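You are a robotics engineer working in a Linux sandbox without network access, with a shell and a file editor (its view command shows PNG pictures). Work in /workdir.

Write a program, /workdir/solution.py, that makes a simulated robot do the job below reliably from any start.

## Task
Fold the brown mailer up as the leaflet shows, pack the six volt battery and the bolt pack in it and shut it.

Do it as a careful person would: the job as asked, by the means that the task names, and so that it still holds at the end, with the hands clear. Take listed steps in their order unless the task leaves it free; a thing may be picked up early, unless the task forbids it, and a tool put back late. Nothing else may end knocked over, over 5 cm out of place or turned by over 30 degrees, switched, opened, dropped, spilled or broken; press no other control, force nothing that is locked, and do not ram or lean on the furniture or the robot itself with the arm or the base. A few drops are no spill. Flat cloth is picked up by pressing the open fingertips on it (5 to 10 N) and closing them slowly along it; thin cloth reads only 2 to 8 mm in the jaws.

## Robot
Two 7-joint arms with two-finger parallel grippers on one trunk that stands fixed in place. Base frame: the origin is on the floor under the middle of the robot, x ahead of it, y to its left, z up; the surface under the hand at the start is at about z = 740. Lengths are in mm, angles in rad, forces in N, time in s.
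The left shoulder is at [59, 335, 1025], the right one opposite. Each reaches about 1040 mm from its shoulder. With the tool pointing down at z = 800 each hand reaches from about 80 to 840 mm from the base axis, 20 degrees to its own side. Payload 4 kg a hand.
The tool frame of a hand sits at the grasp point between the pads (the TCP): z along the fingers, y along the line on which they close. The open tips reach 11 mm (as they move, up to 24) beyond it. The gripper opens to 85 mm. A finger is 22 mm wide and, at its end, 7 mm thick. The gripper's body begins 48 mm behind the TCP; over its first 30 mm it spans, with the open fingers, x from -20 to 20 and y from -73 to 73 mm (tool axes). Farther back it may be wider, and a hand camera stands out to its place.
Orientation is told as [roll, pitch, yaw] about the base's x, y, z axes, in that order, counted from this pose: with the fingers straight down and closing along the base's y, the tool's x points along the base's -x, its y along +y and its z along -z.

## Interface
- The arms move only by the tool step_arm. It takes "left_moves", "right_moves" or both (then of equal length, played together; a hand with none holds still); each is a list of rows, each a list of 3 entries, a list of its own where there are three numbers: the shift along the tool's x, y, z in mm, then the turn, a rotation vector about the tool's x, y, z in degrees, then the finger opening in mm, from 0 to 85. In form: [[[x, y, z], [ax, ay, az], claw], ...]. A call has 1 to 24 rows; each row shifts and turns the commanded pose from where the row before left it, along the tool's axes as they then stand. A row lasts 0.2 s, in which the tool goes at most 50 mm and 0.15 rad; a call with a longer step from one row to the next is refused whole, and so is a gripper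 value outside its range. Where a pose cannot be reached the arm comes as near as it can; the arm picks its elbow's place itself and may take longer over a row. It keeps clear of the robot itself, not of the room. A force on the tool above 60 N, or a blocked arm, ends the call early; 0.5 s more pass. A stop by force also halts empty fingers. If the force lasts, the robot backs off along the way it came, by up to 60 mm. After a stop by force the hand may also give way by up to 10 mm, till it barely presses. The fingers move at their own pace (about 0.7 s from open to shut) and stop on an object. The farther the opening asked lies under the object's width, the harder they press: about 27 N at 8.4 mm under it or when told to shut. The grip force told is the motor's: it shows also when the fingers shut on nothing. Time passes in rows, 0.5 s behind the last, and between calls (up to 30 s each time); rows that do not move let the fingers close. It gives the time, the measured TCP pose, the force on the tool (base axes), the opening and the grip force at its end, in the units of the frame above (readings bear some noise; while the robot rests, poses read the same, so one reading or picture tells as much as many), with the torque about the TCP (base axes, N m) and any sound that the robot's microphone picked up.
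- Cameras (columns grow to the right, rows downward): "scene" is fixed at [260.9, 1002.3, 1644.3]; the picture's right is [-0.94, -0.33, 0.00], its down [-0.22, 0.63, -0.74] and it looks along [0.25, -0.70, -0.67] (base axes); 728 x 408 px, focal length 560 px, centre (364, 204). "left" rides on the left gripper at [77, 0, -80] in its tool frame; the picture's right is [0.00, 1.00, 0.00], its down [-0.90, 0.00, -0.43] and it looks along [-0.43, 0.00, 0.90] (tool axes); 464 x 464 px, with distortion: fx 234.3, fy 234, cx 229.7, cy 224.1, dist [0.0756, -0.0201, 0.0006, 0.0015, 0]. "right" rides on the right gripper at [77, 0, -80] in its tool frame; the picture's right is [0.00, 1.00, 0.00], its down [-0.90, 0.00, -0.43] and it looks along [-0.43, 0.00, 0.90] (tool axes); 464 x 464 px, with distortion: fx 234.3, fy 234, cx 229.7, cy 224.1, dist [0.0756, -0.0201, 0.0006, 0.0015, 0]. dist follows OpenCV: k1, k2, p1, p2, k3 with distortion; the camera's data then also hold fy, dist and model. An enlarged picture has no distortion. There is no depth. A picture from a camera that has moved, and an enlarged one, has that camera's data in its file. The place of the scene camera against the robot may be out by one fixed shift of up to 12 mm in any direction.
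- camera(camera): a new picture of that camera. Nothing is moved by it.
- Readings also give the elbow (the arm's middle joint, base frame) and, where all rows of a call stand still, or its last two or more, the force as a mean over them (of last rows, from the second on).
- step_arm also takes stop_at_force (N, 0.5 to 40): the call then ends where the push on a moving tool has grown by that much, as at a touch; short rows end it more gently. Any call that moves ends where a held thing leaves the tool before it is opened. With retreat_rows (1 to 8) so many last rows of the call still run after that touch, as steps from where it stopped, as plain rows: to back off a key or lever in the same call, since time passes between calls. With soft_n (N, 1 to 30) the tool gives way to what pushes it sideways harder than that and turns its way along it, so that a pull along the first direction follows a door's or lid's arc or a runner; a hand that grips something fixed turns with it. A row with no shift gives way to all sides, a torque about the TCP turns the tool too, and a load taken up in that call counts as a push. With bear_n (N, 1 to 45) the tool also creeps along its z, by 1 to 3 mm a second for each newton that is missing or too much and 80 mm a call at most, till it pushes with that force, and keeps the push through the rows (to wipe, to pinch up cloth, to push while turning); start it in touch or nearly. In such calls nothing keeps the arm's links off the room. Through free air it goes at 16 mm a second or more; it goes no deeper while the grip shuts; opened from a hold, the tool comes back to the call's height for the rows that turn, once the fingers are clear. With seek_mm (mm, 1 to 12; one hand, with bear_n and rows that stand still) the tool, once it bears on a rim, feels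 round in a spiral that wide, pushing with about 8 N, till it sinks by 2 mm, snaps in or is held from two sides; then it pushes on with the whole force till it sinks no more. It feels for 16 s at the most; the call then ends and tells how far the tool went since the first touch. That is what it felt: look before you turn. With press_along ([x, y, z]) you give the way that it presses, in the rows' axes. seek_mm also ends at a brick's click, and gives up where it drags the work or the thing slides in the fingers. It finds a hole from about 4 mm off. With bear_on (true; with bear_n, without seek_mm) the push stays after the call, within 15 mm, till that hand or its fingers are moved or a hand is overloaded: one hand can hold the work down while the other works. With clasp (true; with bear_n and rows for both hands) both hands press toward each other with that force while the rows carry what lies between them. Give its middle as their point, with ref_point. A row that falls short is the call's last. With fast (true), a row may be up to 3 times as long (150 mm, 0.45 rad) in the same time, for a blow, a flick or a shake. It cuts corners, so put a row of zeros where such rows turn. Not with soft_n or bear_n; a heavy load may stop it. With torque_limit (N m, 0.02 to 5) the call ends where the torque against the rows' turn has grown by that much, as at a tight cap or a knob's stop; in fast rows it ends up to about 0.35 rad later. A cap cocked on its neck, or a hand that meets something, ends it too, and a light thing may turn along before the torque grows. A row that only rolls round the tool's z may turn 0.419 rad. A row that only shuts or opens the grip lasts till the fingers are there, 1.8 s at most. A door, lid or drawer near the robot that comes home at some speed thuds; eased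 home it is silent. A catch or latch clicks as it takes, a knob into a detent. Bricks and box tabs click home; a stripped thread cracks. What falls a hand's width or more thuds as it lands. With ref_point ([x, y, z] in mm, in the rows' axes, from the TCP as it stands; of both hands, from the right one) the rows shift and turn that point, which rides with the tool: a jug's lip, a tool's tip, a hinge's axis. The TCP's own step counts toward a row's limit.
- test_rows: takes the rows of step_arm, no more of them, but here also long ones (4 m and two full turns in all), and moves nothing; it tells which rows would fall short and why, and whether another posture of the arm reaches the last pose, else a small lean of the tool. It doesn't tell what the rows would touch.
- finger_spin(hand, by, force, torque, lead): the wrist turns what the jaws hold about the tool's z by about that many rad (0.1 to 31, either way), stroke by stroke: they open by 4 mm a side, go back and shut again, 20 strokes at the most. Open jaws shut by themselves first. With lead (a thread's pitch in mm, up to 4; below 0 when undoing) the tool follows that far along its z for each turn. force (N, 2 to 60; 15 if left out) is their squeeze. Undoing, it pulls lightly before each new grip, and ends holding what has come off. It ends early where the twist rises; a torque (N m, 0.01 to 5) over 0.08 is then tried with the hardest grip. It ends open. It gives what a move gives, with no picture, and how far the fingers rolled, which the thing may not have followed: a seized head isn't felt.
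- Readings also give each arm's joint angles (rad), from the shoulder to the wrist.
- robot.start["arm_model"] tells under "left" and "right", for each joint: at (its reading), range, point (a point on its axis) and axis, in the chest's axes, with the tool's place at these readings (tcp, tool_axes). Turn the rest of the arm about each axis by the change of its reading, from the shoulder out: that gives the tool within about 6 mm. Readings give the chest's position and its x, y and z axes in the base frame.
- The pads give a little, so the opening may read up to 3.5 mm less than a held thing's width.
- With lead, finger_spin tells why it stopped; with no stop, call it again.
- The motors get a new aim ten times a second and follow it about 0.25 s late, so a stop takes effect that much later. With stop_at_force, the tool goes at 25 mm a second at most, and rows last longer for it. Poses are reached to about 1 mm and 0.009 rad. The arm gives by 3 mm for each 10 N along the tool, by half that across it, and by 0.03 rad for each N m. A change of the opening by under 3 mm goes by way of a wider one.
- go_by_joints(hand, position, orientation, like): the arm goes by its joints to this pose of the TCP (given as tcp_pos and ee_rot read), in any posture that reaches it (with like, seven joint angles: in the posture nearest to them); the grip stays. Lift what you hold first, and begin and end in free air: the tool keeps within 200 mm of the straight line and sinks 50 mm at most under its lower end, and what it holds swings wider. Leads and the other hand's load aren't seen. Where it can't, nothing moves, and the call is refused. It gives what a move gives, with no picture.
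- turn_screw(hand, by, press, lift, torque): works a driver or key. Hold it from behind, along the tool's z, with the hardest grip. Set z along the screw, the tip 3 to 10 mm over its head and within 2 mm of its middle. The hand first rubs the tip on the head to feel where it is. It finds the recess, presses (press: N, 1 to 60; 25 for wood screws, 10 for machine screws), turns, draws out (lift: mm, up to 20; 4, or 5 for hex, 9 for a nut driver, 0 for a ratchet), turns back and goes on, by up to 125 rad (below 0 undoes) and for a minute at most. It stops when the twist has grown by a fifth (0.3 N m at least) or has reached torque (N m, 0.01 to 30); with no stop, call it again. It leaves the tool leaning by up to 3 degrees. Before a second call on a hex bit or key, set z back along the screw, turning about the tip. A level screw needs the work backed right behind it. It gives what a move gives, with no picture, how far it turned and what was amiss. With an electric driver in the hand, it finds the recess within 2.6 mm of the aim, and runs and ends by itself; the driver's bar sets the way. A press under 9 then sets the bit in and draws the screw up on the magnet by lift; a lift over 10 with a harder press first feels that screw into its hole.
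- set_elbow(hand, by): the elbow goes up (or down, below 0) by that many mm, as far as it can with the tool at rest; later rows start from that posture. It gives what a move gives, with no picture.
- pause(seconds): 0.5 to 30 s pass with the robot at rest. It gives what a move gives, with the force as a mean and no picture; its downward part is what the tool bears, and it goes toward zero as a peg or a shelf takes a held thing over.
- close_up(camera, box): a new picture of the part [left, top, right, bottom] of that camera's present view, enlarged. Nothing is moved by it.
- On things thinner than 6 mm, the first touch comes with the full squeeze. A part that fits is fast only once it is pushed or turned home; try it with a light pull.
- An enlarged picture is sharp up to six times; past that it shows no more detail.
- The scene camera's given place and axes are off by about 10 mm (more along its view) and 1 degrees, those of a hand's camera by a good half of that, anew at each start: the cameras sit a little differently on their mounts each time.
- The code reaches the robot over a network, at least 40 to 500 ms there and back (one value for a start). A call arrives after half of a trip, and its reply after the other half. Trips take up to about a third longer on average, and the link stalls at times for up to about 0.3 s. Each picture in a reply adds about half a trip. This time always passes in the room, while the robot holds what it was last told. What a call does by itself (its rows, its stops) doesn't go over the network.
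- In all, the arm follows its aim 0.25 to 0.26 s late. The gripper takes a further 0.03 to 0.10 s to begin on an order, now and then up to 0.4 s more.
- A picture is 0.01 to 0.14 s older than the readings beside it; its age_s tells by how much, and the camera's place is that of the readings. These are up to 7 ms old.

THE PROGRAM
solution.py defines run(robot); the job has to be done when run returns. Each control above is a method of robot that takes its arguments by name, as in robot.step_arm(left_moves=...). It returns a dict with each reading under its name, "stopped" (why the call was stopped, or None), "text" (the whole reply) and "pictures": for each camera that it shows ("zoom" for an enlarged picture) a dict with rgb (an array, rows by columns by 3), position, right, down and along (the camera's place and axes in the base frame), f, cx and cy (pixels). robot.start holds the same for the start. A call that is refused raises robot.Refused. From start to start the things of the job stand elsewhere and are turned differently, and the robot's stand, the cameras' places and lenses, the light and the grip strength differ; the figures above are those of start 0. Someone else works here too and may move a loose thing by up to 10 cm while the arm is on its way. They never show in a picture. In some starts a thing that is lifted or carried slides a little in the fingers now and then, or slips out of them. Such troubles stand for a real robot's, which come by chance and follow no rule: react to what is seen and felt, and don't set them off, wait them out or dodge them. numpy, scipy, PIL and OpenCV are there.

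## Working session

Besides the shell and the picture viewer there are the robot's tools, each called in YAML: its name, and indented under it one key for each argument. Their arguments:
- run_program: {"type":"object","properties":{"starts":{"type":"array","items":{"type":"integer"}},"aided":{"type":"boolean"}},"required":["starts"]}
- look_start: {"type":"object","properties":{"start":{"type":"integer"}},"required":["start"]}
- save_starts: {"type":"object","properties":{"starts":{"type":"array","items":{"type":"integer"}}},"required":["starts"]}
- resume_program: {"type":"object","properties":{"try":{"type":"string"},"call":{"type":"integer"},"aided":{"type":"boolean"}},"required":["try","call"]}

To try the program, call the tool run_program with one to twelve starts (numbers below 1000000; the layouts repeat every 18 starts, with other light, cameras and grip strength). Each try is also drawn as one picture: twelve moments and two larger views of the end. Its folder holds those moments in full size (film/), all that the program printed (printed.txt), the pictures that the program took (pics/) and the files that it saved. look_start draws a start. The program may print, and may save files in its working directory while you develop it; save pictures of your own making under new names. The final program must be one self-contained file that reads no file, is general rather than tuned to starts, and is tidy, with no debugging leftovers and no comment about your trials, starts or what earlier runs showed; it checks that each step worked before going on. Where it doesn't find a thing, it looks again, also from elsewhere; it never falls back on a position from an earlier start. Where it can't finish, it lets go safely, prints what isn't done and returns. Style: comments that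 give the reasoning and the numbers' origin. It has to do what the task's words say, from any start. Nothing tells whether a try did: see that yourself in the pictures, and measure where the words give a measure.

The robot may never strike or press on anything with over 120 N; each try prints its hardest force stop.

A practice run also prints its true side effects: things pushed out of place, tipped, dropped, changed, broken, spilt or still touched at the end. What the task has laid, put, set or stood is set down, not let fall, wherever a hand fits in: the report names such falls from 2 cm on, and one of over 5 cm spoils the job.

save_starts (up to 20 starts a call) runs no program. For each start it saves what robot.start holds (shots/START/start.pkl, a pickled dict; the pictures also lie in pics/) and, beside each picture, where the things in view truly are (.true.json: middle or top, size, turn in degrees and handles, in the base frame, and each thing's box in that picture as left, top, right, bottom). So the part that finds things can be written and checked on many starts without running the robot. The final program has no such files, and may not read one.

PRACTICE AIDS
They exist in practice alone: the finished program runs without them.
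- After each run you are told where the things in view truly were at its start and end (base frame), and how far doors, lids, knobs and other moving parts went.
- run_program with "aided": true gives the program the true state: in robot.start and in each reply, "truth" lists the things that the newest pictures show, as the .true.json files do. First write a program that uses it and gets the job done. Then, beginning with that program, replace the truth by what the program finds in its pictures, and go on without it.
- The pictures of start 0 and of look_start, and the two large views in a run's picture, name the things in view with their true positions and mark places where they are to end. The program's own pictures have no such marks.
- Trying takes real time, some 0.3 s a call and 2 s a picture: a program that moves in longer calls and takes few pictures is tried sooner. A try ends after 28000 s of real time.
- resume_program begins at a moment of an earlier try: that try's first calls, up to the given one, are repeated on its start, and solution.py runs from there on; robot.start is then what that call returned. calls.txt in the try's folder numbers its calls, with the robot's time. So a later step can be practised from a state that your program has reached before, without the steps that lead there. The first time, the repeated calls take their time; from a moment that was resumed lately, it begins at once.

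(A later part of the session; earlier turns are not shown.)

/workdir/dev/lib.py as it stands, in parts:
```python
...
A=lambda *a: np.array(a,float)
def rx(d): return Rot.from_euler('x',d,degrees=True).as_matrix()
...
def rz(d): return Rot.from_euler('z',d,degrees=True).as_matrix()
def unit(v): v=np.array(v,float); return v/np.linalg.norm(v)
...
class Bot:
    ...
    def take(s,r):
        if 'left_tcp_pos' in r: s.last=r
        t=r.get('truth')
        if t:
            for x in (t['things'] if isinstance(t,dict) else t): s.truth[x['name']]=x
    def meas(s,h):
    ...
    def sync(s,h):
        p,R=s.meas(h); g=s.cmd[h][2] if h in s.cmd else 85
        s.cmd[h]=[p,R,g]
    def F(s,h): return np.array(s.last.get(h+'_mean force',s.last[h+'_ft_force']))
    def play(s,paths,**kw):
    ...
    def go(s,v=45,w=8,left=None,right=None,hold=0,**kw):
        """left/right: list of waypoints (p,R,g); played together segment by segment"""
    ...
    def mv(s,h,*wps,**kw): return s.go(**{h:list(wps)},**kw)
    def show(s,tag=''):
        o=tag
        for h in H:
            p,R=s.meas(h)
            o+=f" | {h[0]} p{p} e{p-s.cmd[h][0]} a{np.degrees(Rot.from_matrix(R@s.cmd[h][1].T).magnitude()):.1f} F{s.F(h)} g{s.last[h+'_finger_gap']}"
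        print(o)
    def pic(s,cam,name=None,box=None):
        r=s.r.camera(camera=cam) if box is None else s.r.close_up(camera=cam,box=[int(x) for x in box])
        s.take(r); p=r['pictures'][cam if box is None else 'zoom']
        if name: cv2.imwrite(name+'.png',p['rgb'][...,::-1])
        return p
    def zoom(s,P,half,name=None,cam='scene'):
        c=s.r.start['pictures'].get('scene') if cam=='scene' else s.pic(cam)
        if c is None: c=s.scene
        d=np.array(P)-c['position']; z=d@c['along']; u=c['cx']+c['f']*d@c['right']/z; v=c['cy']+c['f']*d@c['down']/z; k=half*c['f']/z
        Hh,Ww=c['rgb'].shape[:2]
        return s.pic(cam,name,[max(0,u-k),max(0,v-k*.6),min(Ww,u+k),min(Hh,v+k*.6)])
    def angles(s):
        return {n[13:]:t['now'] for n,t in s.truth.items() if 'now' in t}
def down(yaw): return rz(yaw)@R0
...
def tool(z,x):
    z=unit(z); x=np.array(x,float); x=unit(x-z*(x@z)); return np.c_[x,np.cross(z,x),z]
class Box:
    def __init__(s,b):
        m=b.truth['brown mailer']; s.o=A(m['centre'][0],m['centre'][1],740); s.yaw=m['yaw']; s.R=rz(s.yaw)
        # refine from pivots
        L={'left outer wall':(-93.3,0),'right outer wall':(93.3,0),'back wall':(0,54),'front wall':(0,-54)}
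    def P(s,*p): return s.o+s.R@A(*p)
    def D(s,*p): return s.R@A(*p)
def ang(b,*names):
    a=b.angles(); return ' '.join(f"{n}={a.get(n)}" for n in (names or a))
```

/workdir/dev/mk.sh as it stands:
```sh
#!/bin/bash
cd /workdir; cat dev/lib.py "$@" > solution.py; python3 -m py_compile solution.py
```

```bash
cd /workdir; python3 - <<'EOF'
s=open('dev/lib.py').read()
i=s.index('class Box:'); j=s.index('def ang(')
s=s[:i]+'''PIV={'left outer wall':(-93.3,0),'right outer wall':(93.3,0),'back wall':(0,54),'front wall':(0,-54)}
FLAT={'left inner wall':(-201.6,0),'right inner wall':(201.6,0),'lid':(0,174.4),'tuck flap':(0,257.2),'left back ear':(-113.8,86.5),'right back ear':(113.8,86.5),'left front ear':(-113.8,-86.8),'right front ear':(113.8,-86.8),'left lid wing':(-107,174.2),'right lid wing':(107,174.2)}
class Box:
    def __init__(s,b):
        T=b.live; m=T.get('brown mailer'); src=[];dst=[];ax=[]
        if m: src.append((0,0)); dst.append(m['centre'][:2])
        for n,p in PIV.items():
            t=T.get('brown mailer '+n)
            if t: src.append(p); dst.append(t['pivot'][:2]); d=unit(p); ax.append(np.arctan2(t['axis'][1],t['axis'][0])-np.arctan2(-d[0],d[1]))
        for n,p in FLAT.items():
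            t=T.get('brown mailer '+n)
            if t and t['centre'][2]<743.5 and abs(t['now'])<2: src.append(p); dst.append(t['centre'][:2])
        src=np.array(src,float);dst=np.array(dst,float); a=src-src.mean(0); c=dst-dst.mean(0)
        z=((c[:,0]+1j*c[:,1])*(a[:,0]-1j*a[:,1])).sum()+sum(np.exp(1j*x) for x in ax)*100**2
        if m: z+=np.exp(1j*np.radians(m['yaw']))*55**2
        s.yaw=np.degrees(np.angle(z)); s.R=rz(s.yaw); o=dst.mean(0)-s.R[:2,:2]@src.mean(0); s.o=A(o[0],o[1],740)
    def P(s,*p): return s.o+s.R@(A(*p) if len(p)==3 else np.array(p[0],float))
    def D(s,*p): return s.R@(A(*p) if len(p)==3 else np.array(p[0],float))
    def __repr__(s): return f"M({s.o[0]:.1f},{s.o[1]:.1f},{s.yaw:.1f})"
'''+s[j:]
s=s.replace("            for x in (t['things'] if isinstance(t,dict) else t): s.truth[x['name']]=x","            s.live={x['name']:x for x in t}; s.truth.update(s.live)")
open('dev/lib.py','w').write(s)
EOF
cat > dev/e2.py <<'EOF'
def run(robot):
    b=Bot(robot); M=Box(b); print(M)
    Rr=rx(30)@down(-90)   # pointing +y, camera on top
    u=M.D(0,1,0); Z=A(0,0,1)
    def Rl(lean): t=np.radians(lean); return tool(u*np.sin(t)-Z*np.cos(t),u)
    def tcp(edge,lean): R=Rl(lean); return edge-R@A(11,0,24),R
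    pr=M.P(0,40,3)
    b.go(left=[(A(400,200,950),down(90),0),(A(300,100,900),Rl(0),0),tcp(M.P(-20,-128,30),0)],right=[(A(450,-200,950),Rr,0),(A(450,-200,950),),(pr+A(0,0,25)-Rr[:,2]*24,)]); b.show()
    b.mv('right',(pr+A(0,0,-5)-Rr[:,2]*24,),v=4,stop_at_force=3)
    b.mv('right',(None,),hold=4,bear_n=30,bear_on=True,press_along=(Rr.T@A(0,0,-1)).tolist())
    def fw(): return b.angles()['front wall']
    for N in (6,9,12,15):
        M=Box(b); print(M)
        b.mv('left',tcp(M.P(-20,-128,30),0),tcp(M.P(-20,-128,4),0))
        b.mv('left',tcp(M.P(-20,-128,-4),0),v=4,stop_at_force=3)
        b.mv('left',(b.cmd['left'][0]+A(0,0,-.5),),(b.cmd['left'][0]+A(0,0,-.5)+u*6.5,),v=2,hold=2); b.show('at')
        e0=b.cmd['left'][0]+Rl(0)@A(11,0,24)
        path=[tuple(b.cmd['left'])]*5
        for a,l in ((2,0),(5,4),(9,10),(13,17),(17,24),(20,30),(22,35)):
            t=np.radians(a); path.append(tcp(e0+u*68*(1-np.cos(t))+Z*68*np.sin(t),l)+(0,))
        b.play({'left':path},bear_n=N,press_along=(Rl(0).T@u).tolist(),bear_on=True); b.show('lift'); print(N,fw(),Box(b))
        if fw()>12: break
        b.sync('left'); b.mv('left',(b.cmd['left'][0]+A(0,0,10),),hold=2)
    b.zoom(M.P(0,-60,30),170,'a1'); print(ang(b,'front wall'))
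    M=Box(b); b.sync('left')
    def at(a,r=55):
        t=np.radians(a); return tcp(M.P(-20,-54-r*np.cos(t)-1.5*np.sin(t),1.5+r*np.sin(t)-1.5*np.cos(t)),35)
    for a in (25,30,40,50,60,50,40,30,40,50,60,70,80,90,80,70,60,50,70,90,100,110,120,110,100,90,80):
        b.mv('left',at(a),v=4,hold=5); print(a,b.F('left'),fw())
    b.zoom(M.P(0,-60,30),170,'a2'); print(ang(b,'front wall'),Box(b))
    b.mv('left',(b.cmd['left'][0]-u*60,),v=10); print(fw())
    robot.pause(seconds=20); b.pic('scene'); print(ang(b,'front wall'))
EOF
dev/mk.sh dev/e2.py
```

```text
(no output)
```

run_program:
  starts: [6]
  aided: true

```text
start 6: the program ran to its end; ended at 135 s after 56 calls; force stops 0; side effects: post box is still touched; picture: runs/008_start6/film.png
truly, at the start (base frame, mm): brown mailer middle [406.0, 18.0, 741.0], turned -91.0 degrees; six volt battery middle [580.0, 339.0, 752.0], turned -140.0 degrees; brown mailer inside top [410.0, 18.0, 743.0], turned -91.0 degrees; bolt pack middle [452.0, -278.0, 749.0], turned -20.0 degrees; brown mailer right back ear middle [490.0, -97.0, 741.0], turned to 0.0 degrees (shut 90.0, open 0.0); brown mailer right inner wall middle [402.0, -183.0, 741.0], turned to 0.0 degrees (shut 90.0, open 0.0); brown mailer right wall top middle [403.0, -146.0, 741.0], turned to 0.0 degrees (shut 90.0, open 0.0); brown mailer right lid wing middle [578.0, -92.0, 741.0], turned to 0.0 degrees (shut 90.0, open 0.0); brown mailer right outer wall middle [403.0, -109.0, 741.0], turned to -0.0 degrees (shut 90.0, open 0.0); brown mailer left lid wing middle [582.0, 122.0, 741.0], turned to 0.0 degrees (shut 90.0, open 0.0); brown mailer left inner wall middle [410.0, 220.0, 741.0], turned to 0.0 degrees (shut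 90.0, open 0.0); brown mailer left back ear middle [495.0, 131.0, 741.0], turned to 0.0 degrees (shut 90.0, open 0.0); brown mailer left wall top middle [409.0, 183.0, 741.0], turned to 0.0 degrees (shut 90.0, open 0.0); brown mailer left outer wall middle [408.0, 146.0, 741.0], turned to -0.0 degrees (shut 90.0, open 0.0); brown mailer right front ear middle [317.0, -94.0, 741.0], turned to -0.0 degrees (shut 90.0, open 0.0); brown mailer back wall middle [494.0, 17.0, 741.0], turned to -0.0 degrees (shut 90.0, open 0.0)
truly, at the end (base frame, mm): brown mailer middle [476.0, 8.0, 741.0], turned -100.0 degrees; six volt battery middle [580.0, 339.0, 752.0], turned -140.0 degrees; brown mailer inside top [480.0, 8.0, 743.0], turned -100.0 degrees; bolt pack middle [452.0, -278.0, 749.0], turned -20.0 degrees; brown mailer front wall middle [390.0, 23.0, 742.0], turned to 0.9 degrees (shut 90.0, open 0.0); brown mailer back wall middle [563.0, -6.0, 741.0], turned to -0.0 degrees (shut 90.0, open 0.0); brown mailer right front ear middle [372.0, -89.0, 742.0], turned to -0.0 degrees (shut 90.0, open 0.0); brown mailer right outer wall middle [455.0, -117.0, 741.0], turned to -0.0 degrees (shut 90.0, open 0.0); brown mailer left front ear middle [410.0, 135.0, 742.0], turned to 0.0 degrees (shut 90.0, open 0.0); brown mailer left outer wall middle [498.0, 134.0, 741.0], turned to 0.0 degrees (shut 90.0, open 0.0); brown mailer right back ear middle [543.0, -118.0, 742.0], turned to 0.0 degrees (shut 90.0, open 0.0); brown mailer right wall top middle [449.0, -154.0, 742.0], turned to 0.0 degrees (shut 90.0, open 0.0); brown mailer left back ear middle [581.0, 106.0, 742.0], turned to 0.2 degrees (shut 90.0, open 0.0); brown mailer left wall top middle [504.0, 171.0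, 741.0], turned to 0.0 degrees (shut 90.0, open 0.0); brown mailer right inner wall middle [442.0, -190.0, 742.0], turned to -0.0 degrees (shut 90.0, open 0.0); brown mailer lid middle [648.0, -21.0, 742.0], turned to 0.0 degrees (shut 90.0, open 0.0)
truly, parts that move: brown mailer right back ear turns from 90 (shut) to 0 (open) degrees: 0 at the start, 0 to 0 on the way, 0 at the end; brown mailer right inner wall turns from 90 (shut) to 0 (open) degrees: 0 at the start, 0 to 0 on the way, -0 at the end; brown mailer right wall top turns from 90 (shut) to 0 (open) degrees: 0 at the start, -0.1 to 0 on the way, 0 at the end; brown mailer right lid wing turns from 90 (shut) to 0 (open) degrees: 0 at the start, 0 to 0 on the way, 0 at the end; brown mailer right outer wall turns from 90 (shut) to 0 (open) degrees: -0 at the start, -0 to 0.5 on the way, -0 at the end; brown mailer left lid wing turns from 90 (shut) to 0 (open) degrees: 0 at the start, 0 to 0 on the way, 0 at the end; brown mailer left inner wall turns from 90 (shut) to 0 (open) degrees: 0 at the start, 0 to 0 on the way, -0 at the end; brown mailer left back ear turns from 90 (shut) to 0 (open) degrees: 0 at the start, 0 to 0.2 on the way, 0.2 at the end
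,18.4,-91.1)
STOP stopped in row 2 (left hand): the force on the tool changed by as much as was asked; the c
at | l p[273.1  40.  763.9] e[-1.3 -0.8  0.5] a0.0 F[-1.6  0.1  2.7] g0.0 | r p[445.6   6.1 768.3] e[ 0.1  0.2 -0.7] a0.5 F[-5.1 -6.  30.9] g0.0
STOP stopped in row 12 (left hand): the arm was blocked (forearm on the robot's body); the comm
lift | l p[274.2  41.1 778.8] e[0. 0. 0.] a0.0 F[ 0.2 -0.5 -0.2] g0.0 | r p[449.5   6.6 769.3] e[4.  0.7 0.3] a0.8 F[-0.9 -1.   3.6] g0.0
6 -0.0 M(411.4,20.1,-92.7)
M(411.4,20.2,-92.7)
STOP stopped in row 2 (left hand): the force on the tool changed by as much as was asked; the c
at | l p[280.1  46.1 763.9] e[1.2 1.3 0.6] a0.1 F[-0.3  0.2 -0.1] g0.0 | r p[449.7   6.5 769.3] e[4.2 0.6 0.3] a0.9 F[0.1 0.1 0.4] g0.0
lift | l p[305.5  44.6 785.2] e[33.4 -0.3  7.1] a0.3 F[-1.2 -0.6  0.8] g0.0 | r p[449.4   6.5 769.4] e[3.9 0.6 0.4] a0.9 F[0.  0.7 0.1] g0.0
9 1.0 M(431.1,18.9,-93.9)
M(431.1,18.9,-93.9)
STOP stopped in row 2 (left hand): the force on the tool changed by as much as was asked; the c
at | l p[300.5  48.2 763.9] e[-0.5 -0.2  0.4] a0.1 F[-1.6  0.4  0. ] g0.0 | r p[449.6   6.6 769.3] e[4.1 0.7 0.3] a0.9 F[0.1 0.1 0.5] g0.0
lift | l p[334.7  47.4 786.7] e[40.5 -1.1  8.4] a0.3 F[-0.5  0.9 -0.1] g0.0 | r p[449.6   6.5 769.4] e[4.1 0.6 0.4] a0.9 F[-0.2  1.3  0.8] g0.0
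12 1.0 M(454.6,15.9,-95.7)
M(454.6,15.9,-95.7)
STOP stopped in row 2 (left hand): the force on the tool changed by as much as was asked; the c
at | l p[324.6  48.6 763.9] e[-3.4  0.3  0.6] a0.2 F[-5.1  0.3  6. ] g0.0 | r p[449.5   6.6 769.3] e[4.  0.7 0.3] a0.9 F[ 0.3 -0.1  0.2] g0.0
lift | l p[361.6  48.6 786.2] e[40.4  0.2  8.1] a0.3 F[-1.  -0.7 -0.1] g0.0 | r p[449.5   6.5 769.3] e[4.  0.6 0.3] a0.9 F[ 0.  -0.3 -0.1] g0.0
15 1.0 M(476.4,8.3,-99.7)
front wall=1.0
25 [-0.   0.1  0. ] 1.0
30 [-0.  -0.1  0.1] 1.0
40 [-0.  -0.1 -0.1] 1.0
50 [ 0.  -0.1 -0. ] 1.0
60 [ 0.4 -0.1 -0.2] 1.0
50 [ 0.  -0.  -0.1] 1.0
40 [-0.1 -0.2  0.1] 1.0
30 [-0.1 -0.1  0. ] 1.0
40 [ 0.1 -0.  -0.1] 1.0
50 [-0.  -0.1  0. ] 1.0
60 [ 0.  -0.   0.1] 1.0
70 [ 0.1 -0.3  0.1] 1.0
80 [-0.  -0.  -0.1] 1.0
90 [0.  0.1 0.1] 1.0
80 [-0.  -0.2 -0.2] 1.0
70 [-0.  -0.2  0.1] 1.0
60 [-0.3  0.2 -0.2] 1.0
50 [-0.1  0.1 -0. ] 1.0
70 [-0.1  0.1 -0.3] 1.0
90 [-0.1 -0.2  0.2] 1.0
100 [ 0.1  0.1 -0.1] 1.0
110 [-0.1 -0.  -0.1] 1.0
120 [-0.1 -0.2 -0.1] 1.0
110 [ 0.   0.2 -0.1] 1.0
100 [0.1 0.3 0.2] 1.0
90 [-0.1 -0.  -0. ] 0.9
80 [0.2 0.2 0.1] 0.9
front wall=0.9 M(476.4,8.3,-99.7)
0.9
front wall=0.9
```

```bash
cd /workdir; python3 - <<'EOF'
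s=open('dev/e2.py').read()
s=s.replace("pr=M.P(0,40,3)","pr=M.P(0,30,3)").replace("(A(400,200,950),down(90),0),(A(300,100,900),Rl(0),0),","(A(400,250,950),down(90),0),(A(400,250,900),Rl(0),0),").replace("M.P(-20,","M.P(-0,").replace("M.P(-0,-128","M.P(20,-128").replace("M.P(-0,-54","M.P(20,-54").replace("M.P(0,30,3)","M.P(20,30,3)")
s=s.replace("    b.zoom(M.P(0,-60,30),170,'a1')","    if fw()<12: return\n    b.zoom(M.P(0,-60,30),170,'a1')")
open('dev/e2.py','w').write(s)
EOF
dev/mk.sh dev/e2.py
```

```text
(no output)
```

run_program:
  starts: [14]
  aided: true

```text
start 14: the program ran to its end; ended at 100 s after 39 calls; force stops 1, the hardest at 60 N; side effects: post box is still touched; picture: runs/009_start14/film.png
truly, at the start (base frame, mm): brown mailer middle [422.0, 74.0, 741.0], turned -173.0 degrees; six volt battery middle [314.0, 368.0, 752.0], turned 53.0 degrees; brown mailer inside top [422.0, 70.0, 743.0], turned -173.0 degrees; bolt pack middle [382.0, -329.0, 749.0], turned -57.0 degrees; brown mailer left lid wing middle [549.0, -86.0, 741.0], turned to 0.0 degrees (shut 90.0, open 0.0); brown mailer left front ear middle [525.0, 174.0, 741.0], turned to -0.0 degrees (shut 90.0, open 0.0); brown mailer lid middle [443.0, -99.0, 741.0], turned to -0.0 degrees (shut 90.0, open 0.0); brown mailer tuck flap middle [452.0, -181.0, 741.0], turned to -0.0 degrees (shut 90.0, open 0.0); brown mailer front wall middle [411.0, 161.0, 741.0], turned to 0.0 degrees (shut 90.0, open 0.0); brown mailer left back ear middle [545.0, 2.0, 741.0], turned to 0.0 degrees (shut 90.0, open 0.0); brown mailer back wall middle [432.0, -13.0, 741.0], turned to -0.0 degrees (shut 90.0, open 0.0); brown mailer left outer wall middle [548.0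, 89.0, 741.0], turned to -0.0 degrees (shut 90.0, open 0.0); brown mailer left wall top middle [585.0, 94.0, 741.0], turned to 0.0 degrees (shut 90.0, open 0.0); brown mailer right lid wing middle [336.0, -112.0, 741.0], turned to 0.0 degrees (shut 90.0, open 0.0); brown mailer left inner wall middle [622.0, 98.0, 741.0], turned to 0.0 degrees (shut 90.0, open 0.0); brown mailer right front ear middle [298.0, 147.0, 741.0], turned to -0.0 degrees (shut 90.0, open 0.0)
truly, at the end (base frame, mm): brown mailer middle [424.0, 69.0, 741.0], turned -173.0 degrees; six volt battery middle [314.0, 368.0, 752.0], turned 53.0 degrees; brown mailer inside top [424.0, 65.0, 743.0], turned -173.0 degrees; bolt pack middle [382.0, -329.0, 749.0], turned -57.0 degrees; brown mailer back wall middle [434.0, -18.0, 742.0], turned to 0.0 degrees (shut 90.0, open 0.0); brown mailer front wall middle [414.0, 156.0, 744.0], turned to 3.7 degrees (shut 90.0, open 0.0); brown mailer right back ear middle [321.0, -30.0, 742.0], turned to 0.0 degrees (shut 90.0, open 0.0); brown mailer right outer wall middle [297.0, 54.0, 742.0], turned to 0.3 degrees (shut 90.0, open 0.0); brown mailer right front ear middle [301.0, 142.0, 744.0], turned to -0.0 degrees (shut 90.0, open 0.0); brown mailer lid middle [445.0, -104.0, 742.0], turned to -0.0 degrees (shut 90.0, open 0.0); brown mailer left back ear middle [547.0, -3.0, 742.0], turned to 0.1 degrees (shut 90.0, open 0.0); brown mailer left outer wall middle [551.0, 84.0, 742.0], turned to 0.1 degrees (shut 90.0, open 0.0); brown mailer right lid wing middle [338.0, -116.0, 742.0], turned to 0.1 degrees (shut 90.0, open 0.0); brown mailer left front ear middle [527.0, 169.0, 744.0], turned to -0.0 degrees (shut 90.0, open 0.0); brown mailer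 left lid wing middle [551.0, -91.0, 742.0], turned to 0.1 degrees (shut 90.0, open 0.0); brown mailer left wall top middle [588.0, 89.0, 742.0], turned to -0.1 degrees (shut 90.0, open 0.0)
truly, parts that move: brown mailer left lid wing turns from 90 (shut) to 0 (open) degrees: 0 at the start, 0 to 0.1 on the way, 0.1 at the end; brown mailer left front ear turns from 90 (shut) to 0 (open) degrees: -0 at the start, -0 to -0 on the way, -0 at the end; brown mailer lid turns from 90 (shut) to 0 (open) degrees: -0 at the start, -0 to -0 on the way, -0 at the end; brown mailer tuck flap turns from 90 (shut) to 0 (open) degrees: -0 at the start, -0 to -0 on the way, -0 at the end; brown mailer front wall turns from 90 (shut) to 0 (open) degrees: 0 at the start, 0 to 19.1 on the way, 3.7 at the end; brown mailer left back ear turns from 90 (shut) to 0 (open) degrees: 0 at the start, 0 to 0.1 on the way, 0.1 at the end; brown mailer back wall turns from 90 (shut) to 0 (open) degrees: -0 at the start, -0 to -0 on the way, 0 at the end; brown mailer left outer wall turns from 90 (shut) to 0 (open) degrees: -0 at the start, -0 to 0.1 on the way, 0.1 at the end
M(421.7,74.2,-173.2)
 | l p[385.3 211.2 795.6] e[-0.   1.4  1.6] a0.2 F[ 1.1  0.2 -0.7] g0.1 | r p[404.2  32.8 789.3] e[-1.2  2.8  0.5] a0.4 F[ 0.5  0.1 -0.4] g0.0
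STOP stopped in row 7 (right hand): the force on the tool changed by as much as was asked; the 
M(421.7,74.2,-173.1)
STOP stopped in row 2 (left hand): the force on the tool changed by as much as was asked; the c
at | l p[385.7 205.8 763.8] e[-1.6  1.5  0.4] a0.1 F[0.5 0.8 2.3] g0.1 | r p[404.7  29.5 768.5] e[ 0.   0.1 -0.6] a0.5 F[-4.5 -5.9 29.8] g0.0
lift | l p[385.2 211.  776.7] e[-1.3 -0.1 -1.5] a0.9 F[-2.8 12.5  0.6] g0.1 | r p[404.8  29.3 768.5] e[ 0.1 -0.1 -0.6] a0.5 F[-5.  -6.4 29.3] g0.0
6 19.1 M(421.7,74.0,-173.1)
front wall=19.1
STOP stopped in row 5 (right hand): the force on the tool passed its limit at 60 N (the reading
25 [ 0.5 -0.5  0.2] 3.6
30 [-0.2  0.1 -0.2] 3.6
40 [0.  0.1 0. ] 3.6
50 [-0.1  0.1  0. ] 3.6
60 [ 0.  0. -0.] 3.6
50 [-0.1  0.1 -0.3] 3.6
40 [ 0.  -0.1 -0.1] 3.6
30 [-0.3 -0.1  0.1] 3.6
40 [-0.  -0.1  0. ] 3.6
50 [-0.   0.1  0.1] 3.6
60 [-0.1  0.1  0.1] 3.6
70 [ 0.1 -0.1 -0.1] 3.6
80 [ 0.1 -0.  -0. ] 3.6
90 [-0.1  0.1 -0.2] 3.6
80 [0.2 0.  0.1] 3.7
70 [ 0.1  0.  -0.3] 3.7
60 [0.  0.3 0.1] 3.7
50 [ 0.2  0.1 -0.2] 3.7
70 [0.2 0.  0.2] 3.7
90 [-0.   0.1  0.1] 3.7
100 [0.2 0.1 0.2] 3.7
110 [ 0.1 -0.2  0. ] 3.7
120 [-0.2  0.  -0. ] 3.7
110 [-0.  -0.1  0.1] 3.7
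100 [0.1 0.  0.3] 3.7
90 [-0.3 -0.  -0.3] 3.7
80 [ 0.2 -0.1  0.1] 3.7
front wall=3.7 M(424.0,69.3,-173.2)
3.7
front wall=3.7
```

```bash
cd /workdir; cat > dev/e2.py <<'EOF'
def run(robot):
    b=Bot(robot); M=Box(b); print(M)
    Rr=rx(30)@down(-90)   # pointing +y, camera on top
    u=M.D(0,1,0); Z=A(0,0,1)
    def Rl(lean): t=np.radians(lean); return tool(u*np.sin(t)-Z*np.cos(t),u)
    def tcp(edge,lean): R=Rl(lean); return edge-R@A(11,0,24),R
    pr=M.P(20,40,3)
    b.go(left=[(A(400,250,950),down(90),0),(A(400,250,900),Rl(0),0),tcp(M.P(20,-128,30),0)],right=[(A(450,-200,950),Rr,0),(A(450,-200,950),),(pr+A(0,0,25)-Rr[:,2]*24,)])
    b.mv('right',(pr+A(0,0,-5)-Rr[:,2]*24,),v=4,stop_at_force=3)
    b.mv('right',(None,),hold=4,bear_n=25,bear_on=True,press_along=(Rr.T@A(0,0,-1)).tolist())
    def fw(): return b.angles()['front wall']
    for N in (7,9,12,15):
        M=Box(b)
        b.mv('left',tcp(M.P(20,-128,30),0),tcp(M.P(20,-128,4),0))
        b.mv('left',tcp(M.P(20,-128,-4),0),v=4,stop_at_force=3)
        b.mv('left',(b.cmd['left'][0]+A(0,0,-.5),),(b.cmd['left'][0]+A(0,0,-.5)+u*6.5,),v=2,hold=2)
        e0=b.cmd['left'][0]+Rl(0)@A(11,0,24)
        path=[tuple(b.cmd['left'])]*5
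        for a in (2,5,9,13,17,21,25,29,33,37,41,45):
            t=np.radians(a); path.append(tcp(e0+u*68*(1-np.cos(t))+Z*68*np.sin(t),0)+(0,))
        b.play({'left':path},bear_n=N,press_along=(Rl(0).T@u).tolist()); b.show('lift'); print(N,fw(),Box(b))
        b.sync('left'); b.mv('left',(b.cmd['left'][0]-u*10+Z*5,),(b.cmd['left'][0]-u*40+Z*5,),hold=2); print('rest',fw())
        if fw()>12: break
    b.zoom(M.P(0,-60,30),170,'a1')
    if fw()<12: return
    M=Box(b); b.sync('left')
    def at(a,r=55):
        t=np.radians(a); return tcp(M.P(20,-54-r*np.cos(t)-1.5*np.sin(t),1.5+r*np.sin(t)-1.5*np.cos(t)),35)
    b.mv('left',at(18,85))
    for a in (18,30,40,50,60,50,40,30,40,50,60,70,80,90,80,70,60,50,70,90,100,110,120,110,100,90,80):
        b.mv('left',at(a),v=4,hold=5); t=np.radians(fw()); print(a,b.F('left'),fw(),'T=%.2f'%(-b.F('left')@(u*np.sin(t)+Z*np.cos(t))))
    b.zoom(M.P(0,-60,30),170,'a2'); print(ang(b,'front wall'),Box(b))
    b.mv('left',(b.cmd['left'][0]-u*60,),v=10); print(fw())
    robot.pause(seconds=20); b.pic('scene'); print(ang(b,'front wall'))
EOF
dev/mk.sh dev/e2.py
```

```text
(no output)
```

run_program:
  starts: [14]
  aided: true

```text
start 14: the program ran to its end; ended at 134 s after 56 calls; force stops 0; side effects: post box is still touched; picture: runs/010_start14/film.png
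truly, at the start (base frame, mm): brown mailer middle [422.0, 74.0, 741.0], turned -173.0 degrees; six volt battery middle [314.0, 368.0, 752.0], turned 53.0 degrees; brown mailer inside top [422.0, 70.0, 743.0], turned -173.0 degrees; bolt pack middle [382.0, -329.0, 749.0], turned -57.0 degrees; brown mailer left lid wing middle [549.0, -86.0, 741.0], turned to 0.0 degrees (shut 90.0, open 0.0); brown mailer left front ear middle [525.0, 174.0, 741.0], turned to -0.0 degrees (shut 90.0, open 0.0); brown mailer lid middle [443.0, -99.0, 741.0], turned to -0.0 degrees (shut 90.0, open 0.0); brown mailer tuck flap middle [452.0, -181.0, 741.0], turned to -0.0 degrees (shut 90.0, open 0.0); brown mailer front wall middle [411.0, 161.0, 741.0], turned to 0.0 degrees (shut 90.0, open 0.0); brown mailer left back ear middle [545.0, 2.0, 741.0], turned to 0.0 degrees (shut 90.0, open 0.0); brown mailer back wall middle [432.0, -13.0, 741.0], turned to -0.0 degrees (shut 90.0, open 0.0); brown mailer left outer wall middle [548.0, 89.0, 741.0], turned to -0.0 degrees (shut 90.0, open 0.0); brown mailer left wall top middle [585.0, 94.0, 741.0], turned to 0.0 degrees (shut 90.0, open 0.0); brown mailer right lid wing middle [336.0, -112.0, 741.0], turned to 0.0 degrees (shut 90.0, open 0.0); brown mailer left inner wall middle [622.0, 98.0, 741.0], turned to 0.0 degrees (shut 90.0, open 0.0); brown mailer right front ear middle [298.0, 147.0, 741.0], turned to -0.0 degrees (shut 90.0, open 0.0)
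truly, at the end (base frame, mm): brown mailer middle [423.0, 74.0, 742.0], turned -173.0 degrees; six volt battery middle [314.0, 368.0, 752.0], turned 53.0 degrees; brown mailer inside top [423.0, 70.0, 743.0], turned -173.0 degrees; bolt pack middle [382.0, -329.0, 749.0], turned -57.0 degrees; brown mailer back wall middle [434.0, -13.0, 742.0], turned to 0.2 degrees (shut 90.0, open 0.0); brown mailer front wall middle [414.0, 142.0, 772.0], turned to 65.1 degrees (shut 90.0, open 0.0); brown mailer right back ear middle [321.0, -26.0, 742.0], turned to 0.1 degrees (shut 90.0, open 0.0); brown mailer right outer wall middle [296.0, 58.0, 742.0], turned to 0.7 degrees (shut 90.0, open 0.0); brown mailer right front ear middle [301.0, 127.0, 771.0], turned to -0.1 degrees (shut 90.0, open 0.0); brown mailer lid middle [445.0, -99.0, 742.0], turned to -0.1 degrees (shut 90.0, open 0.0); brown mailer left back ear middle [547.0, 3.0, 742.0], turned to 0.1 degrees (shut 90.0, open 0.0); brown mailer right lid wing middle [339.0, -112.0, 742.0], turned to -0.0 degrees (shut 90.0, open 0.0); brown mailer right wall top middle [259.0, 53.0, 742.0], turned to -0.1 degrees (shut 90.0, open 0.0); brown mailer left outer wall middle [549.0, 91.0, 742.0], turned to 0.6 degrees (shut 90.0, open 0.0); brown mailer left front ear middle [527.0, 156.0, 771.0], turned to -0.1 degrees (shut 90.0, open 0.0); brown mailer left lid wing middle [551.0, -84.0, 742.0], turned to -0.0 degrees (shut 90.0, open 0.0)
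truly, parts that move: brown mailer left lid wing turns from 90 (shut) to 0 (open) degrees: 0 at the start, 0 to 0 on the way, -0 at the end; brown mailer left front ear turns from 90 (shut) to 0 (open) degrees: -0 at the start, -0.1 to -0 on the way, -0.1 at the end; brown mailer lid turns from 90 (shut) to 0 (open) degrees: -0 at the start, -0.1 to 0.3 on the way, -0.1 at the end; brown mailer tuck flap turns from 90 (shut) to 0 (open) degrees: -0 at the start, -0 to -0 on the way, -0 at the end; brown mailer front wall turns from 90 (shut) to 0 (open) degrees: 0 at the start, -0.1 to 119.6 on the way, 65.1 at the end; brown mailer left back ear turns from 90 (shut) to 0 (open) degrees: 0 at the start, 0 to 0.1 on the way, 0.1 at the end; brown mailer back wall turns from 90 (shut) to 0 (open) degrees: -0 at the start, -0 to 10.8 on the way, 0.2 at the end; brown mailer left outer wall turns from 90 (shut) to 0 (open) degrees: -0 at the start, -0 to 1.7 on the way, 0.6 at the end
M(421.7,74.2,-173.2)
STOP stopped in row 7 (right hand): the force on the tool changed by as much as was asked; the 
STOP stopped in row 2 (left hand): the force on the tool changed by as much as was asked; the c
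lift | l p[387.5 196.2 810.4] e[-1.9 11.2 -1. ] a0.9 F[0.6 9.8 0.7] g0.1 | r p[406.7  20.  769.3] e[ 0.5 -0.3  0.2] a0.4 F[-4.7 -6.2 26.8] g0.0
7 12.0 M(421.8,73.5,-173.1)
rest 0.0
STOP stopped in row 2 (left hand): the force on the tool changed by as much as was asked; the c
lift | l p[393.6 135.  815.4] e[  5.3 -42.6   1.1] a0.8 F[-1.1  7.9 -0.4] g0.1 | r p[406.9  19.2 768.4] e[ 0.7 -1.1 -0.7] a2.4 F[-3.8 -7.9 25.1] g0.0
9 -0.1 M(422.0,74.4,-173.2)
rest -0.1
STOP stopped in row 2 (left hand): the force on the tool changed by as much as was asked; the c
lift | l p[387.8 191.3 812.9] e[-1.1 11.7  1.4] a1.1 F[-0.9  9.5  1.1] g0.1 | r p[406.9  19.3 769. ] e[ 0.7 -1.  -0.1] a0.5 F[-2.4 -4.2 25.5] g0.0
12 27.0 M(422.1,73.5,-172.9)
rest 7.5
STOP stopped in row 2 (left hand): the force on the tool changed by as much as was asked; the c
lift | l p[390.6 172.9 813.6] e[ 0.8 -4.3  2. ] a0.3 F[-0.3  4.3  2.3] g0.1 | r p[407.1  18.8 768.6] e[ 0.9 -1.5 -0.5] a0.5 F[-1.9 -5.4 25. ] g0.0
15 56.9 M(421.8,73.1,-172.4)
rest 24.7
18 [0.2 0.9 0.2] 26.1 T=0.20
30 [ 0.4  1.5 -0.2] 33.9 T=0.98
40 [ 0.3  2.1 -0.4] 39.4 T=1.60
50 [-0.9  2.5 -0.2] 45.4 T=2.00
60 [-0.1  2.6 -0.4] 50.4 T=2.25
50 [-0.7  0.8 -0.7] 42.9 T=1.16
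40 [-0.   1.  -1.2] 37.3 T=1.55
30 [-0.3  0.8 -0.3] 34.3 T=0.72
40 [-1.1  1.8 -0.4] 40.5 T=1.57
50 [ 0.6  2.5 -0.7] 45.1 T=2.22
60 [-0.6  3.4 -0.2] 51.1 T=2.81
70 [-0.7  4.6  0.5] 59.8 T=3.79
80 [-1.3  4.3 -0.1] 71.6 T=4.25
90 [-1.2  3.5  0.2] 84.3 T=3.55
80 [-1.1  2.1 -0.9] 74.6 T=2.41
70 [-0.3  1.4 -1.1] 64.9 T=1.82
60 [-0.3  0.9 -0.9] 56.9 T=1.23
50 [ 0.   0.8 -0.1] 51.5 T=0.65
70 [ 0.6  2.1 -0.4] 67.9 T=1.97
90 [-0.2  2.9 -0. ] 88.6 T=2.85
100 [1.2 3.3 0.1] 99.7 T=3.14
110 [0.8 3.1 0.1] 109.6 T=2.82
120 [-0.7  2.5  0.1] 119.6 T=2.30
110 [ 0.   2.5 -0.4] 109.7 T=2.25
100 [-0.6  1.7 -0.2] 100.6 T=1.72
90 [0.5 1.6 0. ] 91.3 T=1.48
80 [-0.2  1.   0.2] 80.8 T=0.97
front wall=80.8 M(422.3,73.8,-172.5)
65.1
front wall=65.1
```

```bash
cd /workdir; tail -4 runs/010_start14/calls.txt; sed -i "s/c=s.r.start\['pictures'\].get('scene') if cam=='scene' else s.pic(cam)/c=(s.r.start['pictures'].get('scene') or getattr(s,'scene',None)) if cam=='scene' else s.pic(cam)/; s/if c is None: c=s.scene/if c is None: c=s.scene=s.pic('scene')/" dev/lib.py
cat > dev/e3.py <<'EOF'
def run(robot):
    b=Bot(robot); b.pic('scene'); M=Box(b); print(M)
    for h in H: b.cmd[h][2]=0
    u=M.D(0,1,0); Z=A(0,0,1)
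    def Rl(lean): t=np.radians(lean); return tool(u*np.sin(t)-Z*np.cos(t),u)
    def tcp(edge,lean): R=Rl(lean); return edge-R@A(11,0,24),R
    def fw(): return b.angles()['front wall']
    def at(a,r=55):
        t=np.radians(a); return tcp(M.P(20,-54-r*np.cos(t)-1.5*np.sin(t),1.5+r*np.sin(t)-1.5*np.cos(t)),35 if a<125 else max(0,35-(a-125)))
    def arc(a0,a1): 
        n=int(abs(a1-a0)/8)+1; b.mv('left',*[at(a) for a in np.linspace(a0,a1,n+1)[1:]],hold=2)
    def test(a,wait=0):
        arc(55,a); t=np.radians(fw()); x=(a,fw(),round(-b.F('left')@(u*np.sin(t)+Z*np.cos(t)),1))
        if wait: robot.pause(seconds=wait)
        arc(a,55); print(x,wait,'rest',fw(),Box(b))
    b.mv('left',at(55))
    test(120); test(120,25); 
    b.mv('right',(b.cmd['right'][0]+A(0,0,5),),(b.cmd['right'][0]+A(0,0,100)+u*150,))
    for a in (135,150,160,170,176,176): test(a)
    test(176,20)
    b.zoom(M.P(0,-60,30),170,'a2')
    robot.pause(seconds=30); b.pic('scene'); print(fw())
EOF
dev/mk.sh dev/e3.py
```

```text
53 111.5 s close_up
54 113.5 s step_arm
55 134.1 s pause
56 134.2 s camera
```

resume_program:
  try: "010_start14"
  call: 54
  aided: true

```text
start 14: the program ran to its end; ended at 259 s after 27 calls; force stops 0; side effects: none; picture: runs/011_start14/film.png
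truly, at the start (base frame, mm): brown mailer middle [422.0, 74.0, 741.0], turned -173.0 degrees; six volt battery middle [314.0, 368.0, 752.0], turned 53.0 degrees; brown mailer inside top [422.0, 70.0, 743.0], turned -173.0 degrees; bolt pack middle [382.0, -329.0, 749.0], turned -57.0 degrees; brown mailer left lid wing middle [549.0, -86.0, 741.0], turned to 0.0 degrees (shut 90.0, open 0.0); brown mailer left front ear middle [525.0, 174.0, 741.0], turned to -0.0 degrees (shut 90.0, open 0.0); brown mailer lid middle [443.0, -99.0, 741.0], turned to -0.0 degrees (shut 90.0, open 0.0); brown mailer tuck flap middle [452.0, -181.0, 741.0], turned to -0.0 degrees (shut 90.0, open 0.0); brown mailer front wall middle [411.0, 161.0, 741.0], turned to 0.0 degrees (shut 90.0, open 0.0); brown mailer left back ear middle [545.0, 2.0, 741.0], turned to 0.0 degrees (shut 90.0, open 0.0); brown mailer back wall middle [432.0, -13.0, 741.0], turned to -0.0 degrees (shut 90.0, open 0.0); brown mailer left outer wall middle [548.0, 89.0, 741.0], turned to -0.0 degrees (shut 90.0, open 0.0); brown mailer left wall top middle [585.0, 94.0, 741.0], turned to 0.0 degrees (shut 90.0, open 0.0); brown mailer right lid wing middle [336.0, -112.0, 741.0], turned to 0.0 degrees (shut 90.0, open 0.0); brown mailer left inner wall middle [622.0, 98.0, 741.0], turned to 0.0 degrees (shut 90.0, open 0.0); brown mailer right front ear middle [298.0, 147.0, 741.0], turned to -0.0 degrees (shut 90.0, open 0.0)
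truly, at the end (base frame, mm): brown mailer middle [424.0, 0.0, 742.0], turned -164.0 degrees; six volt battery middle [314.0, 368.0, 752.0], turned 53.0 degrees; brown mailer inside top [425.0, -4.0, 743.0], turned -164.0 degrees; bolt pack middle [382.0, -329.0, 749.0], turned -57.0 degrees; brown mailer front wall middle [406.0, 63.0, 773.0], turned to 70.8 degrees (shut 90.0, open 0.0); brown mailer back wall middle [449.0, -85.0, 742.0], turned to -0.1 degrees (shut 90.0, open 0.0); brown mailer lid middle [473.0, -167.0, 742.0], turned to 0.1 degrees (shut 90.0, open 0.0); brown mailer right back ear middle [339.0, -115.0, 742.0], turned to 0.1 degrees (shut 90.0, open 0.0); brown mailer right lid wing middle [370.0, -197.0, 742.0], turned to 0.0 degrees (shut 90.0, open 0.0); brown mailer left front ear middle [515.0, 94.0, 772.0], turned to -0.0 degrees (shut 90.0, open 0.0); brown mailer right front ear middle [297.0, 30.0, 772.0], turned to -0.0 degrees (shut 90.0, open 0.0); brown mailer tuck flap middle [496.0, -247.0, 742.0], turned to -0.0 degrees (shut 90.0, open 0.0); brown mailer right outer wall middle [302.0, -36.0, 742.0], turned to 0.1 degrees (shut 90.0, open 0.0); brown mailer left lid wing middle [576.0, -137.0, 742.0], turned to 0.0 degrees (shut 90.0, open 0.0); brown mailer left back ear middle [558.0, -51.0, 742.0], turned to 0.1 degrees (shut 90.0, open 0.0); brown mailer right wall top middle [266.0, -46.0, 742.0], turned to -0.0 degrees (shut 90.0, open 0.0)
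truly, parts that move: brown mailer left lid wing turns from 90 (shut) to 0 (open) degrees: 0 at the start, 0 to 0 on the way, 0 at the end; brown mailer left front ear turns from 90 (shut) to 0 (open) degrees: -0 at the start, -0.1 to -0 on the way, -0 at the end; brown mailer lid turns from 90 (shut) to 0 (open) degrees: -0 at the start, -0 to 0.3 on the way, 0.1 at the end; brown mailer tuck flap turns from 90 (shut) to 0 (open) degrees: -0 at the start, -0 to -0 on the way, -0 at the end; brown mailer front wall turns from 90 (shut) to 0 (open) degrees: 0 at the start, -0.1 to 121.5 on the way, 70.8 at the end; brown mailer left back ear turns from 90 (shut) to 0 (open) degrees: 0 at the start, 0 to 0.1 on the way, 0.1 at the end; brown mailer back wall turns from 90 (shut) to 0 (open) degrees: -0 at the start, -0.2 to 10.8 on the way, -0.1 at the end; brown mailer left outer wall turns from 90 (shut) to 0 (open) degrees: -0 at the start, -0 to 1.7 on the way, 0.1 at the end
M(422.8,74.2,-172.6)
(120, 121.0, np.float64(2.2)) 0 rest 66.6 M(422.8,74.2,-172.6)
(120, 120.9, np.float64(2.0)) 25 rest 71.6 M(422.8,74.2,-172.6)
(135, 71.7, np.float64(0.1)) 0 rest 71.6 M(422.4,17.3,-165.5)
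(150, 71.6, np.float64(0.3)) 0 rest 71.6 M(422.2,9.4,-164.5)
(160, 75.4, np.float64(0.2)) 0 rest 71.7 M(422.6,2.5,-163.6)
(170, 79.2, np.float64(1.0)) 0 rest 71.7 M(422.6,2.5,-163.6)
(176, 81.9, np.float64(1.2)) 0 rest 71.7 M(422.7,2.2,-163.6)
(176, 80.3, np.float64(0.3)) 0 rest 71.3 M(423.3,2.2,-163.7)
(176, 76.9, np.float64(1.1)) 20 rest 70.8 M(424.2,0.1,-163.8)
70.8
```

```bash
cd /workdir; cat > dev/e3.py <<'EOF'
def run(robot):
    b=Bot(robot); b.pic('scene'); M=Box(b); print(M)
    for h in H: b.cmd[h][2]=0
    u=M.D(0,1,0); Z=A(0,0,1)
    def Rl(lean): t=np.radians(lean); return tool(u*np.sin(t)-Z*np.cos(t),u)
    def fw(): return b.angles()['front wall']
    def at(a,r=58):
        t=np.radians(a); R=Rl(35); n=u*np.sin(t)+Z*np.cos(t)
        c=M.P(20,-54-r*np.cos(t)-1.5*np.sin(t),1.5+r*np.sin(t)-1.5*np.cos(t))
        p=c-R@A(11,0,24); over=max(0,(R@A(-22,0,0))@n)
        return p-n*over,R
    def arc(a0,a1): 
        n=int(abs(a1-a0)/8)+1; b.mv('left',*[at(a) for a in np.linspace(a0,a1,n+1)[1:]],hold=2)
    def test(a,wait=0):
        arc(55,a); t=np.radians(fw()); x=(a,fw(),float(round(-b.F('left')@(u*np.sin(t)+Z*np.cos(t)),1)))
        if wait: robot.pause(seconds=wait)
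        arc(a,55); print(x,wait,'rest',fw(),Box(b))
    b.mv('left',at(55))
    for a in (135,150,160,170,176,176): test(a)
    test(176,10)
    b.zoom(M.P(0,-60,30),170,'a2')
    robot.pause(seconds=30); b.pic('scene'); print(fw())
EOF
dev/mk.sh dev/e3.py
```

```text
(no output)
```

resume_program:
  try: "010_start14"
  call: 54
  aided: true

```text
start 14: the program ran to its end; ended at 210 s after 21 calls; force stops 0; side effects: post box is still touched; picture: runs/012_start14/film.png
truly, at the start (base frame, mm): brown mailer middle [422.0, 74.0, 741.0], turned -173.0 degrees; six volt battery middle [314.0, 368.0, 752.0], turned 53.0 degrees; brown mailer inside top [422.0, 70.0, 743.0], turned -173.0 degrees; bolt pack middle [382.0, -329.0, 749.0], turned -57.0 degrees; brown mailer left lid wing middle [549.0, -86.0, 741.0], turned to 0.0 degrees (shut 90.0, open 0.0); brown mailer left front ear middle [525.0, 174.0, 741.0], turned to -0.0 degrees (shut 90.0, open 0.0); brown mailer lid middle [443.0, -99.0, 741.0], turned to -0.0 degrees (shut 90.0, open 0.0); brown mailer tuck flap middle [452.0, -181.0, 741.0], turned to -0.0 degrees (shut 90.0, open 0.0); brown mailer front wall middle [411.0, 161.0, 741.0], turned to 0.0 degrees (shut 90.0, open 0.0); brown mailer left back ear middle [545.0, 2.0, 741.0], turned to 0.0 degrees (shut 90.0, open 0.0); brown mailer back wall middle [432.0, -13.0, 741.0], turned to -0.0 degrees (shut 90.0, open 0.0); brown mailer left outer wall middle [548.0, 89.0, 741.0], turned to -0.0 degrees (shut 90.0, open 0.0); brown mailer left wall top middle [585.0, 94.0, 741.0], turned to 0.0 degrees (shut 90.0, open 0.0); brown mailer right lid wing middle [336.0, -112.0, 741.0], turned to 0.0 degrees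 (shut 90.0, open 0.0); brown mailer left inner wall middle [622.0, 98.0, 741.0], turned to 0.0 degrees (shut 90.0, open 0.0); brown mailer right front ear middle [298.0, 147.0, 741.0], turned to -0.0 degrees (shut 90.0, open 0.0)
truly, at the end (base frame, mm): brown mailer middle [423.0, 74.0, 741.0], turned -173.0 degrees; six volt battery middle [314.0, 368.0, 752.0], turned 53.0 degrees; brown mailer inside top [424.0, 70.0, 743.0], turned -173.0 degrees; bolt pack middle [382.0, -329.0, 749.0], turned -57.0 degrees; brown mailer back wall middle [435.0, -13.0, 742.0], turned to 0.1 degrees (shut 90.0, open 0.0); brown mailer front wall middle [417.0, 124.0, 775.0], turned to 96.7 degrees (shut 90.0, open 0.0); brown mailer right front ear middle [309.0, 127.0, 776.0], turned to -45.2 degrees (shut 90.0, open 0.0); brown mailer right back ear middle [321.0, -26.0, 742.0], turned to 0.1 degrees (shut 90.0, open 0.0); brown mailer right outer wall middle [297.0, 58.0, 742.0], turned to 0.2 degrees (shut 90.0, open 0.0); brown mailer lid middle [446.0, -99.0, 742.0], turned to -0.0 degrees (shut 90.0, open 0.0); brown mailer left front ear middle [521.0, 154.0, 776.0], turned to -45.2 degrees (shut 90.0, open 0.0); brown mailer left back ear middle [547.0, 3.0, 742.0], turned to 0.1 degrees (shut 90.0, open 0.0); brown mailer right lid wing middle [339.0, -112.0, 742.0], turned to -0.0 degrees (shut 90.0, open 0.0); brown mailer right wall top middle [260.0, 53.0, 742.0], turned to -0.1 degrees (shut 90.0, open 0.0); brown mailer left outer wall middle [550.0, 90.0, 742.0], turned to 0.2 degrees (shut 90.0, open 0.0); brown mailer left lid wing middle [552.0, -85.0, 742.0], turned to -0.0 degrees (shut 90.0, open 0.0)
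truly, parts that move: brown mailer left lid wing turns from 90 (shut) to 0 (open) degrees: 0 at the start, 0 to 0 on the way, -0 at the end; brown mailer left front ear turns from 90 (shut) to 0 (open) degrees: -0 at the start, -78.9 to -0 on the way, -45.2 at the end; brown mailer lid turns from 90 (shut) to 0 (open) degrees: -0 at the start, -0 to -0 on the way, -0 at the end; brown mailer tuck flap turns from 90 (shut) to 0 (open) degrees: -0 at the start, -0 to -0 on the way, -0 at the end; brown mailer front wall turns from 90 (shut) to 0 (open) degrees: 0 at the start, 0 to 161.4 on the way, 96.7 at the end; brown mailer left back ear turns from 90 (shut) to 0 (open) degrees: 0 at the start, 0 to 0.1 on the way, 0.1 at the end; brown mailer back wall turns from 90 (shut) to 0 (open) degrees: -0 at the start, -0 to 1.1 on the way, 0.1 at the end; brown mailer left outer wall turns from 90 (shut) to 0 (open) degrees: -0 at the start, -0 to 0.6 on the way, 0.2 at the end
M(422.8,74.2,-172.6)
(135, 135.5, 3.7) 0 rest 71.2 M(422.8,74.2,-172.6)
(150, 145.0, 13.2) 0 rest 77.8 M(422.8,74.2,-172.6)
(160, 148.7, 22.2) 0 rest 82.7 M(422.8,74.2,-172.6)
(170, 159.1, 24.5) 0 rest 87.7 M(422.8,74.2,-172.6)
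(176, 161.0, 25.2) 0 rest 91.3 M(422.9,74.2,-172.7)
(176, 161.2, 26.8) 0 rest 93.4 M(422.9,74.2,-172.7)
(176, 161.4, 30.6) 10 rest 96.8 M(423.1,73.7,-172.6)
96.7
```

```bash
cd /workdir; ls -l --time-style=full-iso runs/012_start14/ runs/010_start14 | cut -c30-; cat > dev/rect.py <<'EOF'
import cv2,json,numpy as np
d='runs/003_start6/pics/'
def proj(c,P):
    q=(P-np.array(c['position'])); X=q@np.array(c['right']);Y=q@np.array(c['down']);Z=q@np.array(c['along']); x,y=X/Z,Y/Z
    return c['cx']+c['f']*x,c['cy']+c['f']*y
S=3;xs=np.arange(-260,260,1/S);ys=np.arange(300,-140,-1/S);X,Y=np.meshgrid(xs,ys)
a=np.radians(-91.1);P=np.dstack([406+X*np.cos(a)-Y*np.sin(a),18.4+X*np.sin(a)+Y*np.cos(a),X*0+743])
out=np.zeros(X.shape+(3,),np.uint8)
for n in ('008','007','006','004'):
    c=json.load(open(d+n+'_zoom.json'));im=cv2.imread(d+n+'_zoom.png');u,v=proj(c,P)
    w=cv2.remap(im,u.astype('f4'),v.astype('f4'),cv2.INTER_CUBIC);m=(u>1)&(v>1)&(u<im.shape[1]-2)&(v<im.shape[0]-2);out[m]=w[m]
cv2.imwrite('tmp/rect.png',out)
for x in range(-240,241,20): cv2.line(out,((x+260)*S,0),((x+260)*S,8),(0,0,255),1);cv2.putText(out,str(x),((x+260)*S-14,22),0,.4,(0,0,255),1)
for y in range(-120,300,20): cv2.line(out,(0,(300-y)*S),(8,(300-y)*S),(0,0,255),1);cv2.putText(out,str(y),(10,(300-y)*S+4),0,.4,(0,0,255),1)
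cv2.imwrite('tmp/a.png',out)
EOF
python3 dev/rect.py
```

```text
198 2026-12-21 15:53:47.610527160 +0000 a1.png
267 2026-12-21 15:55:30.878527160 +0000 a2.png
056 1970-01-01 00:00:00.000000000 +0000 calls.txt
096 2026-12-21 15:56:24.978527160 +0000 film
540 1970-01-01 00:00:00.000000000 +0000 film.png
096 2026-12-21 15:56:00.077284813 +0000 pics
160 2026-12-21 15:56:00.098527160 +0000 printed.txt
224 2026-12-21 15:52:19.830656771 +0000 solution.py



355 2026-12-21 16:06:18.390527160 +0000 a2.png
429 1970-01-01 00:00:00.000000000 +0000 calls.txt
096 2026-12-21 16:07:26.286527160 +0000 film
696 1970-01-01 00:00:00.000000000 +0000 film.png
096 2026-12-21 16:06:59.287114292 +0000 pics
390 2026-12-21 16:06:59.310527160 +0000 printed.txt
170 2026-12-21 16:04:16.068743337 +0000 solution.py
```

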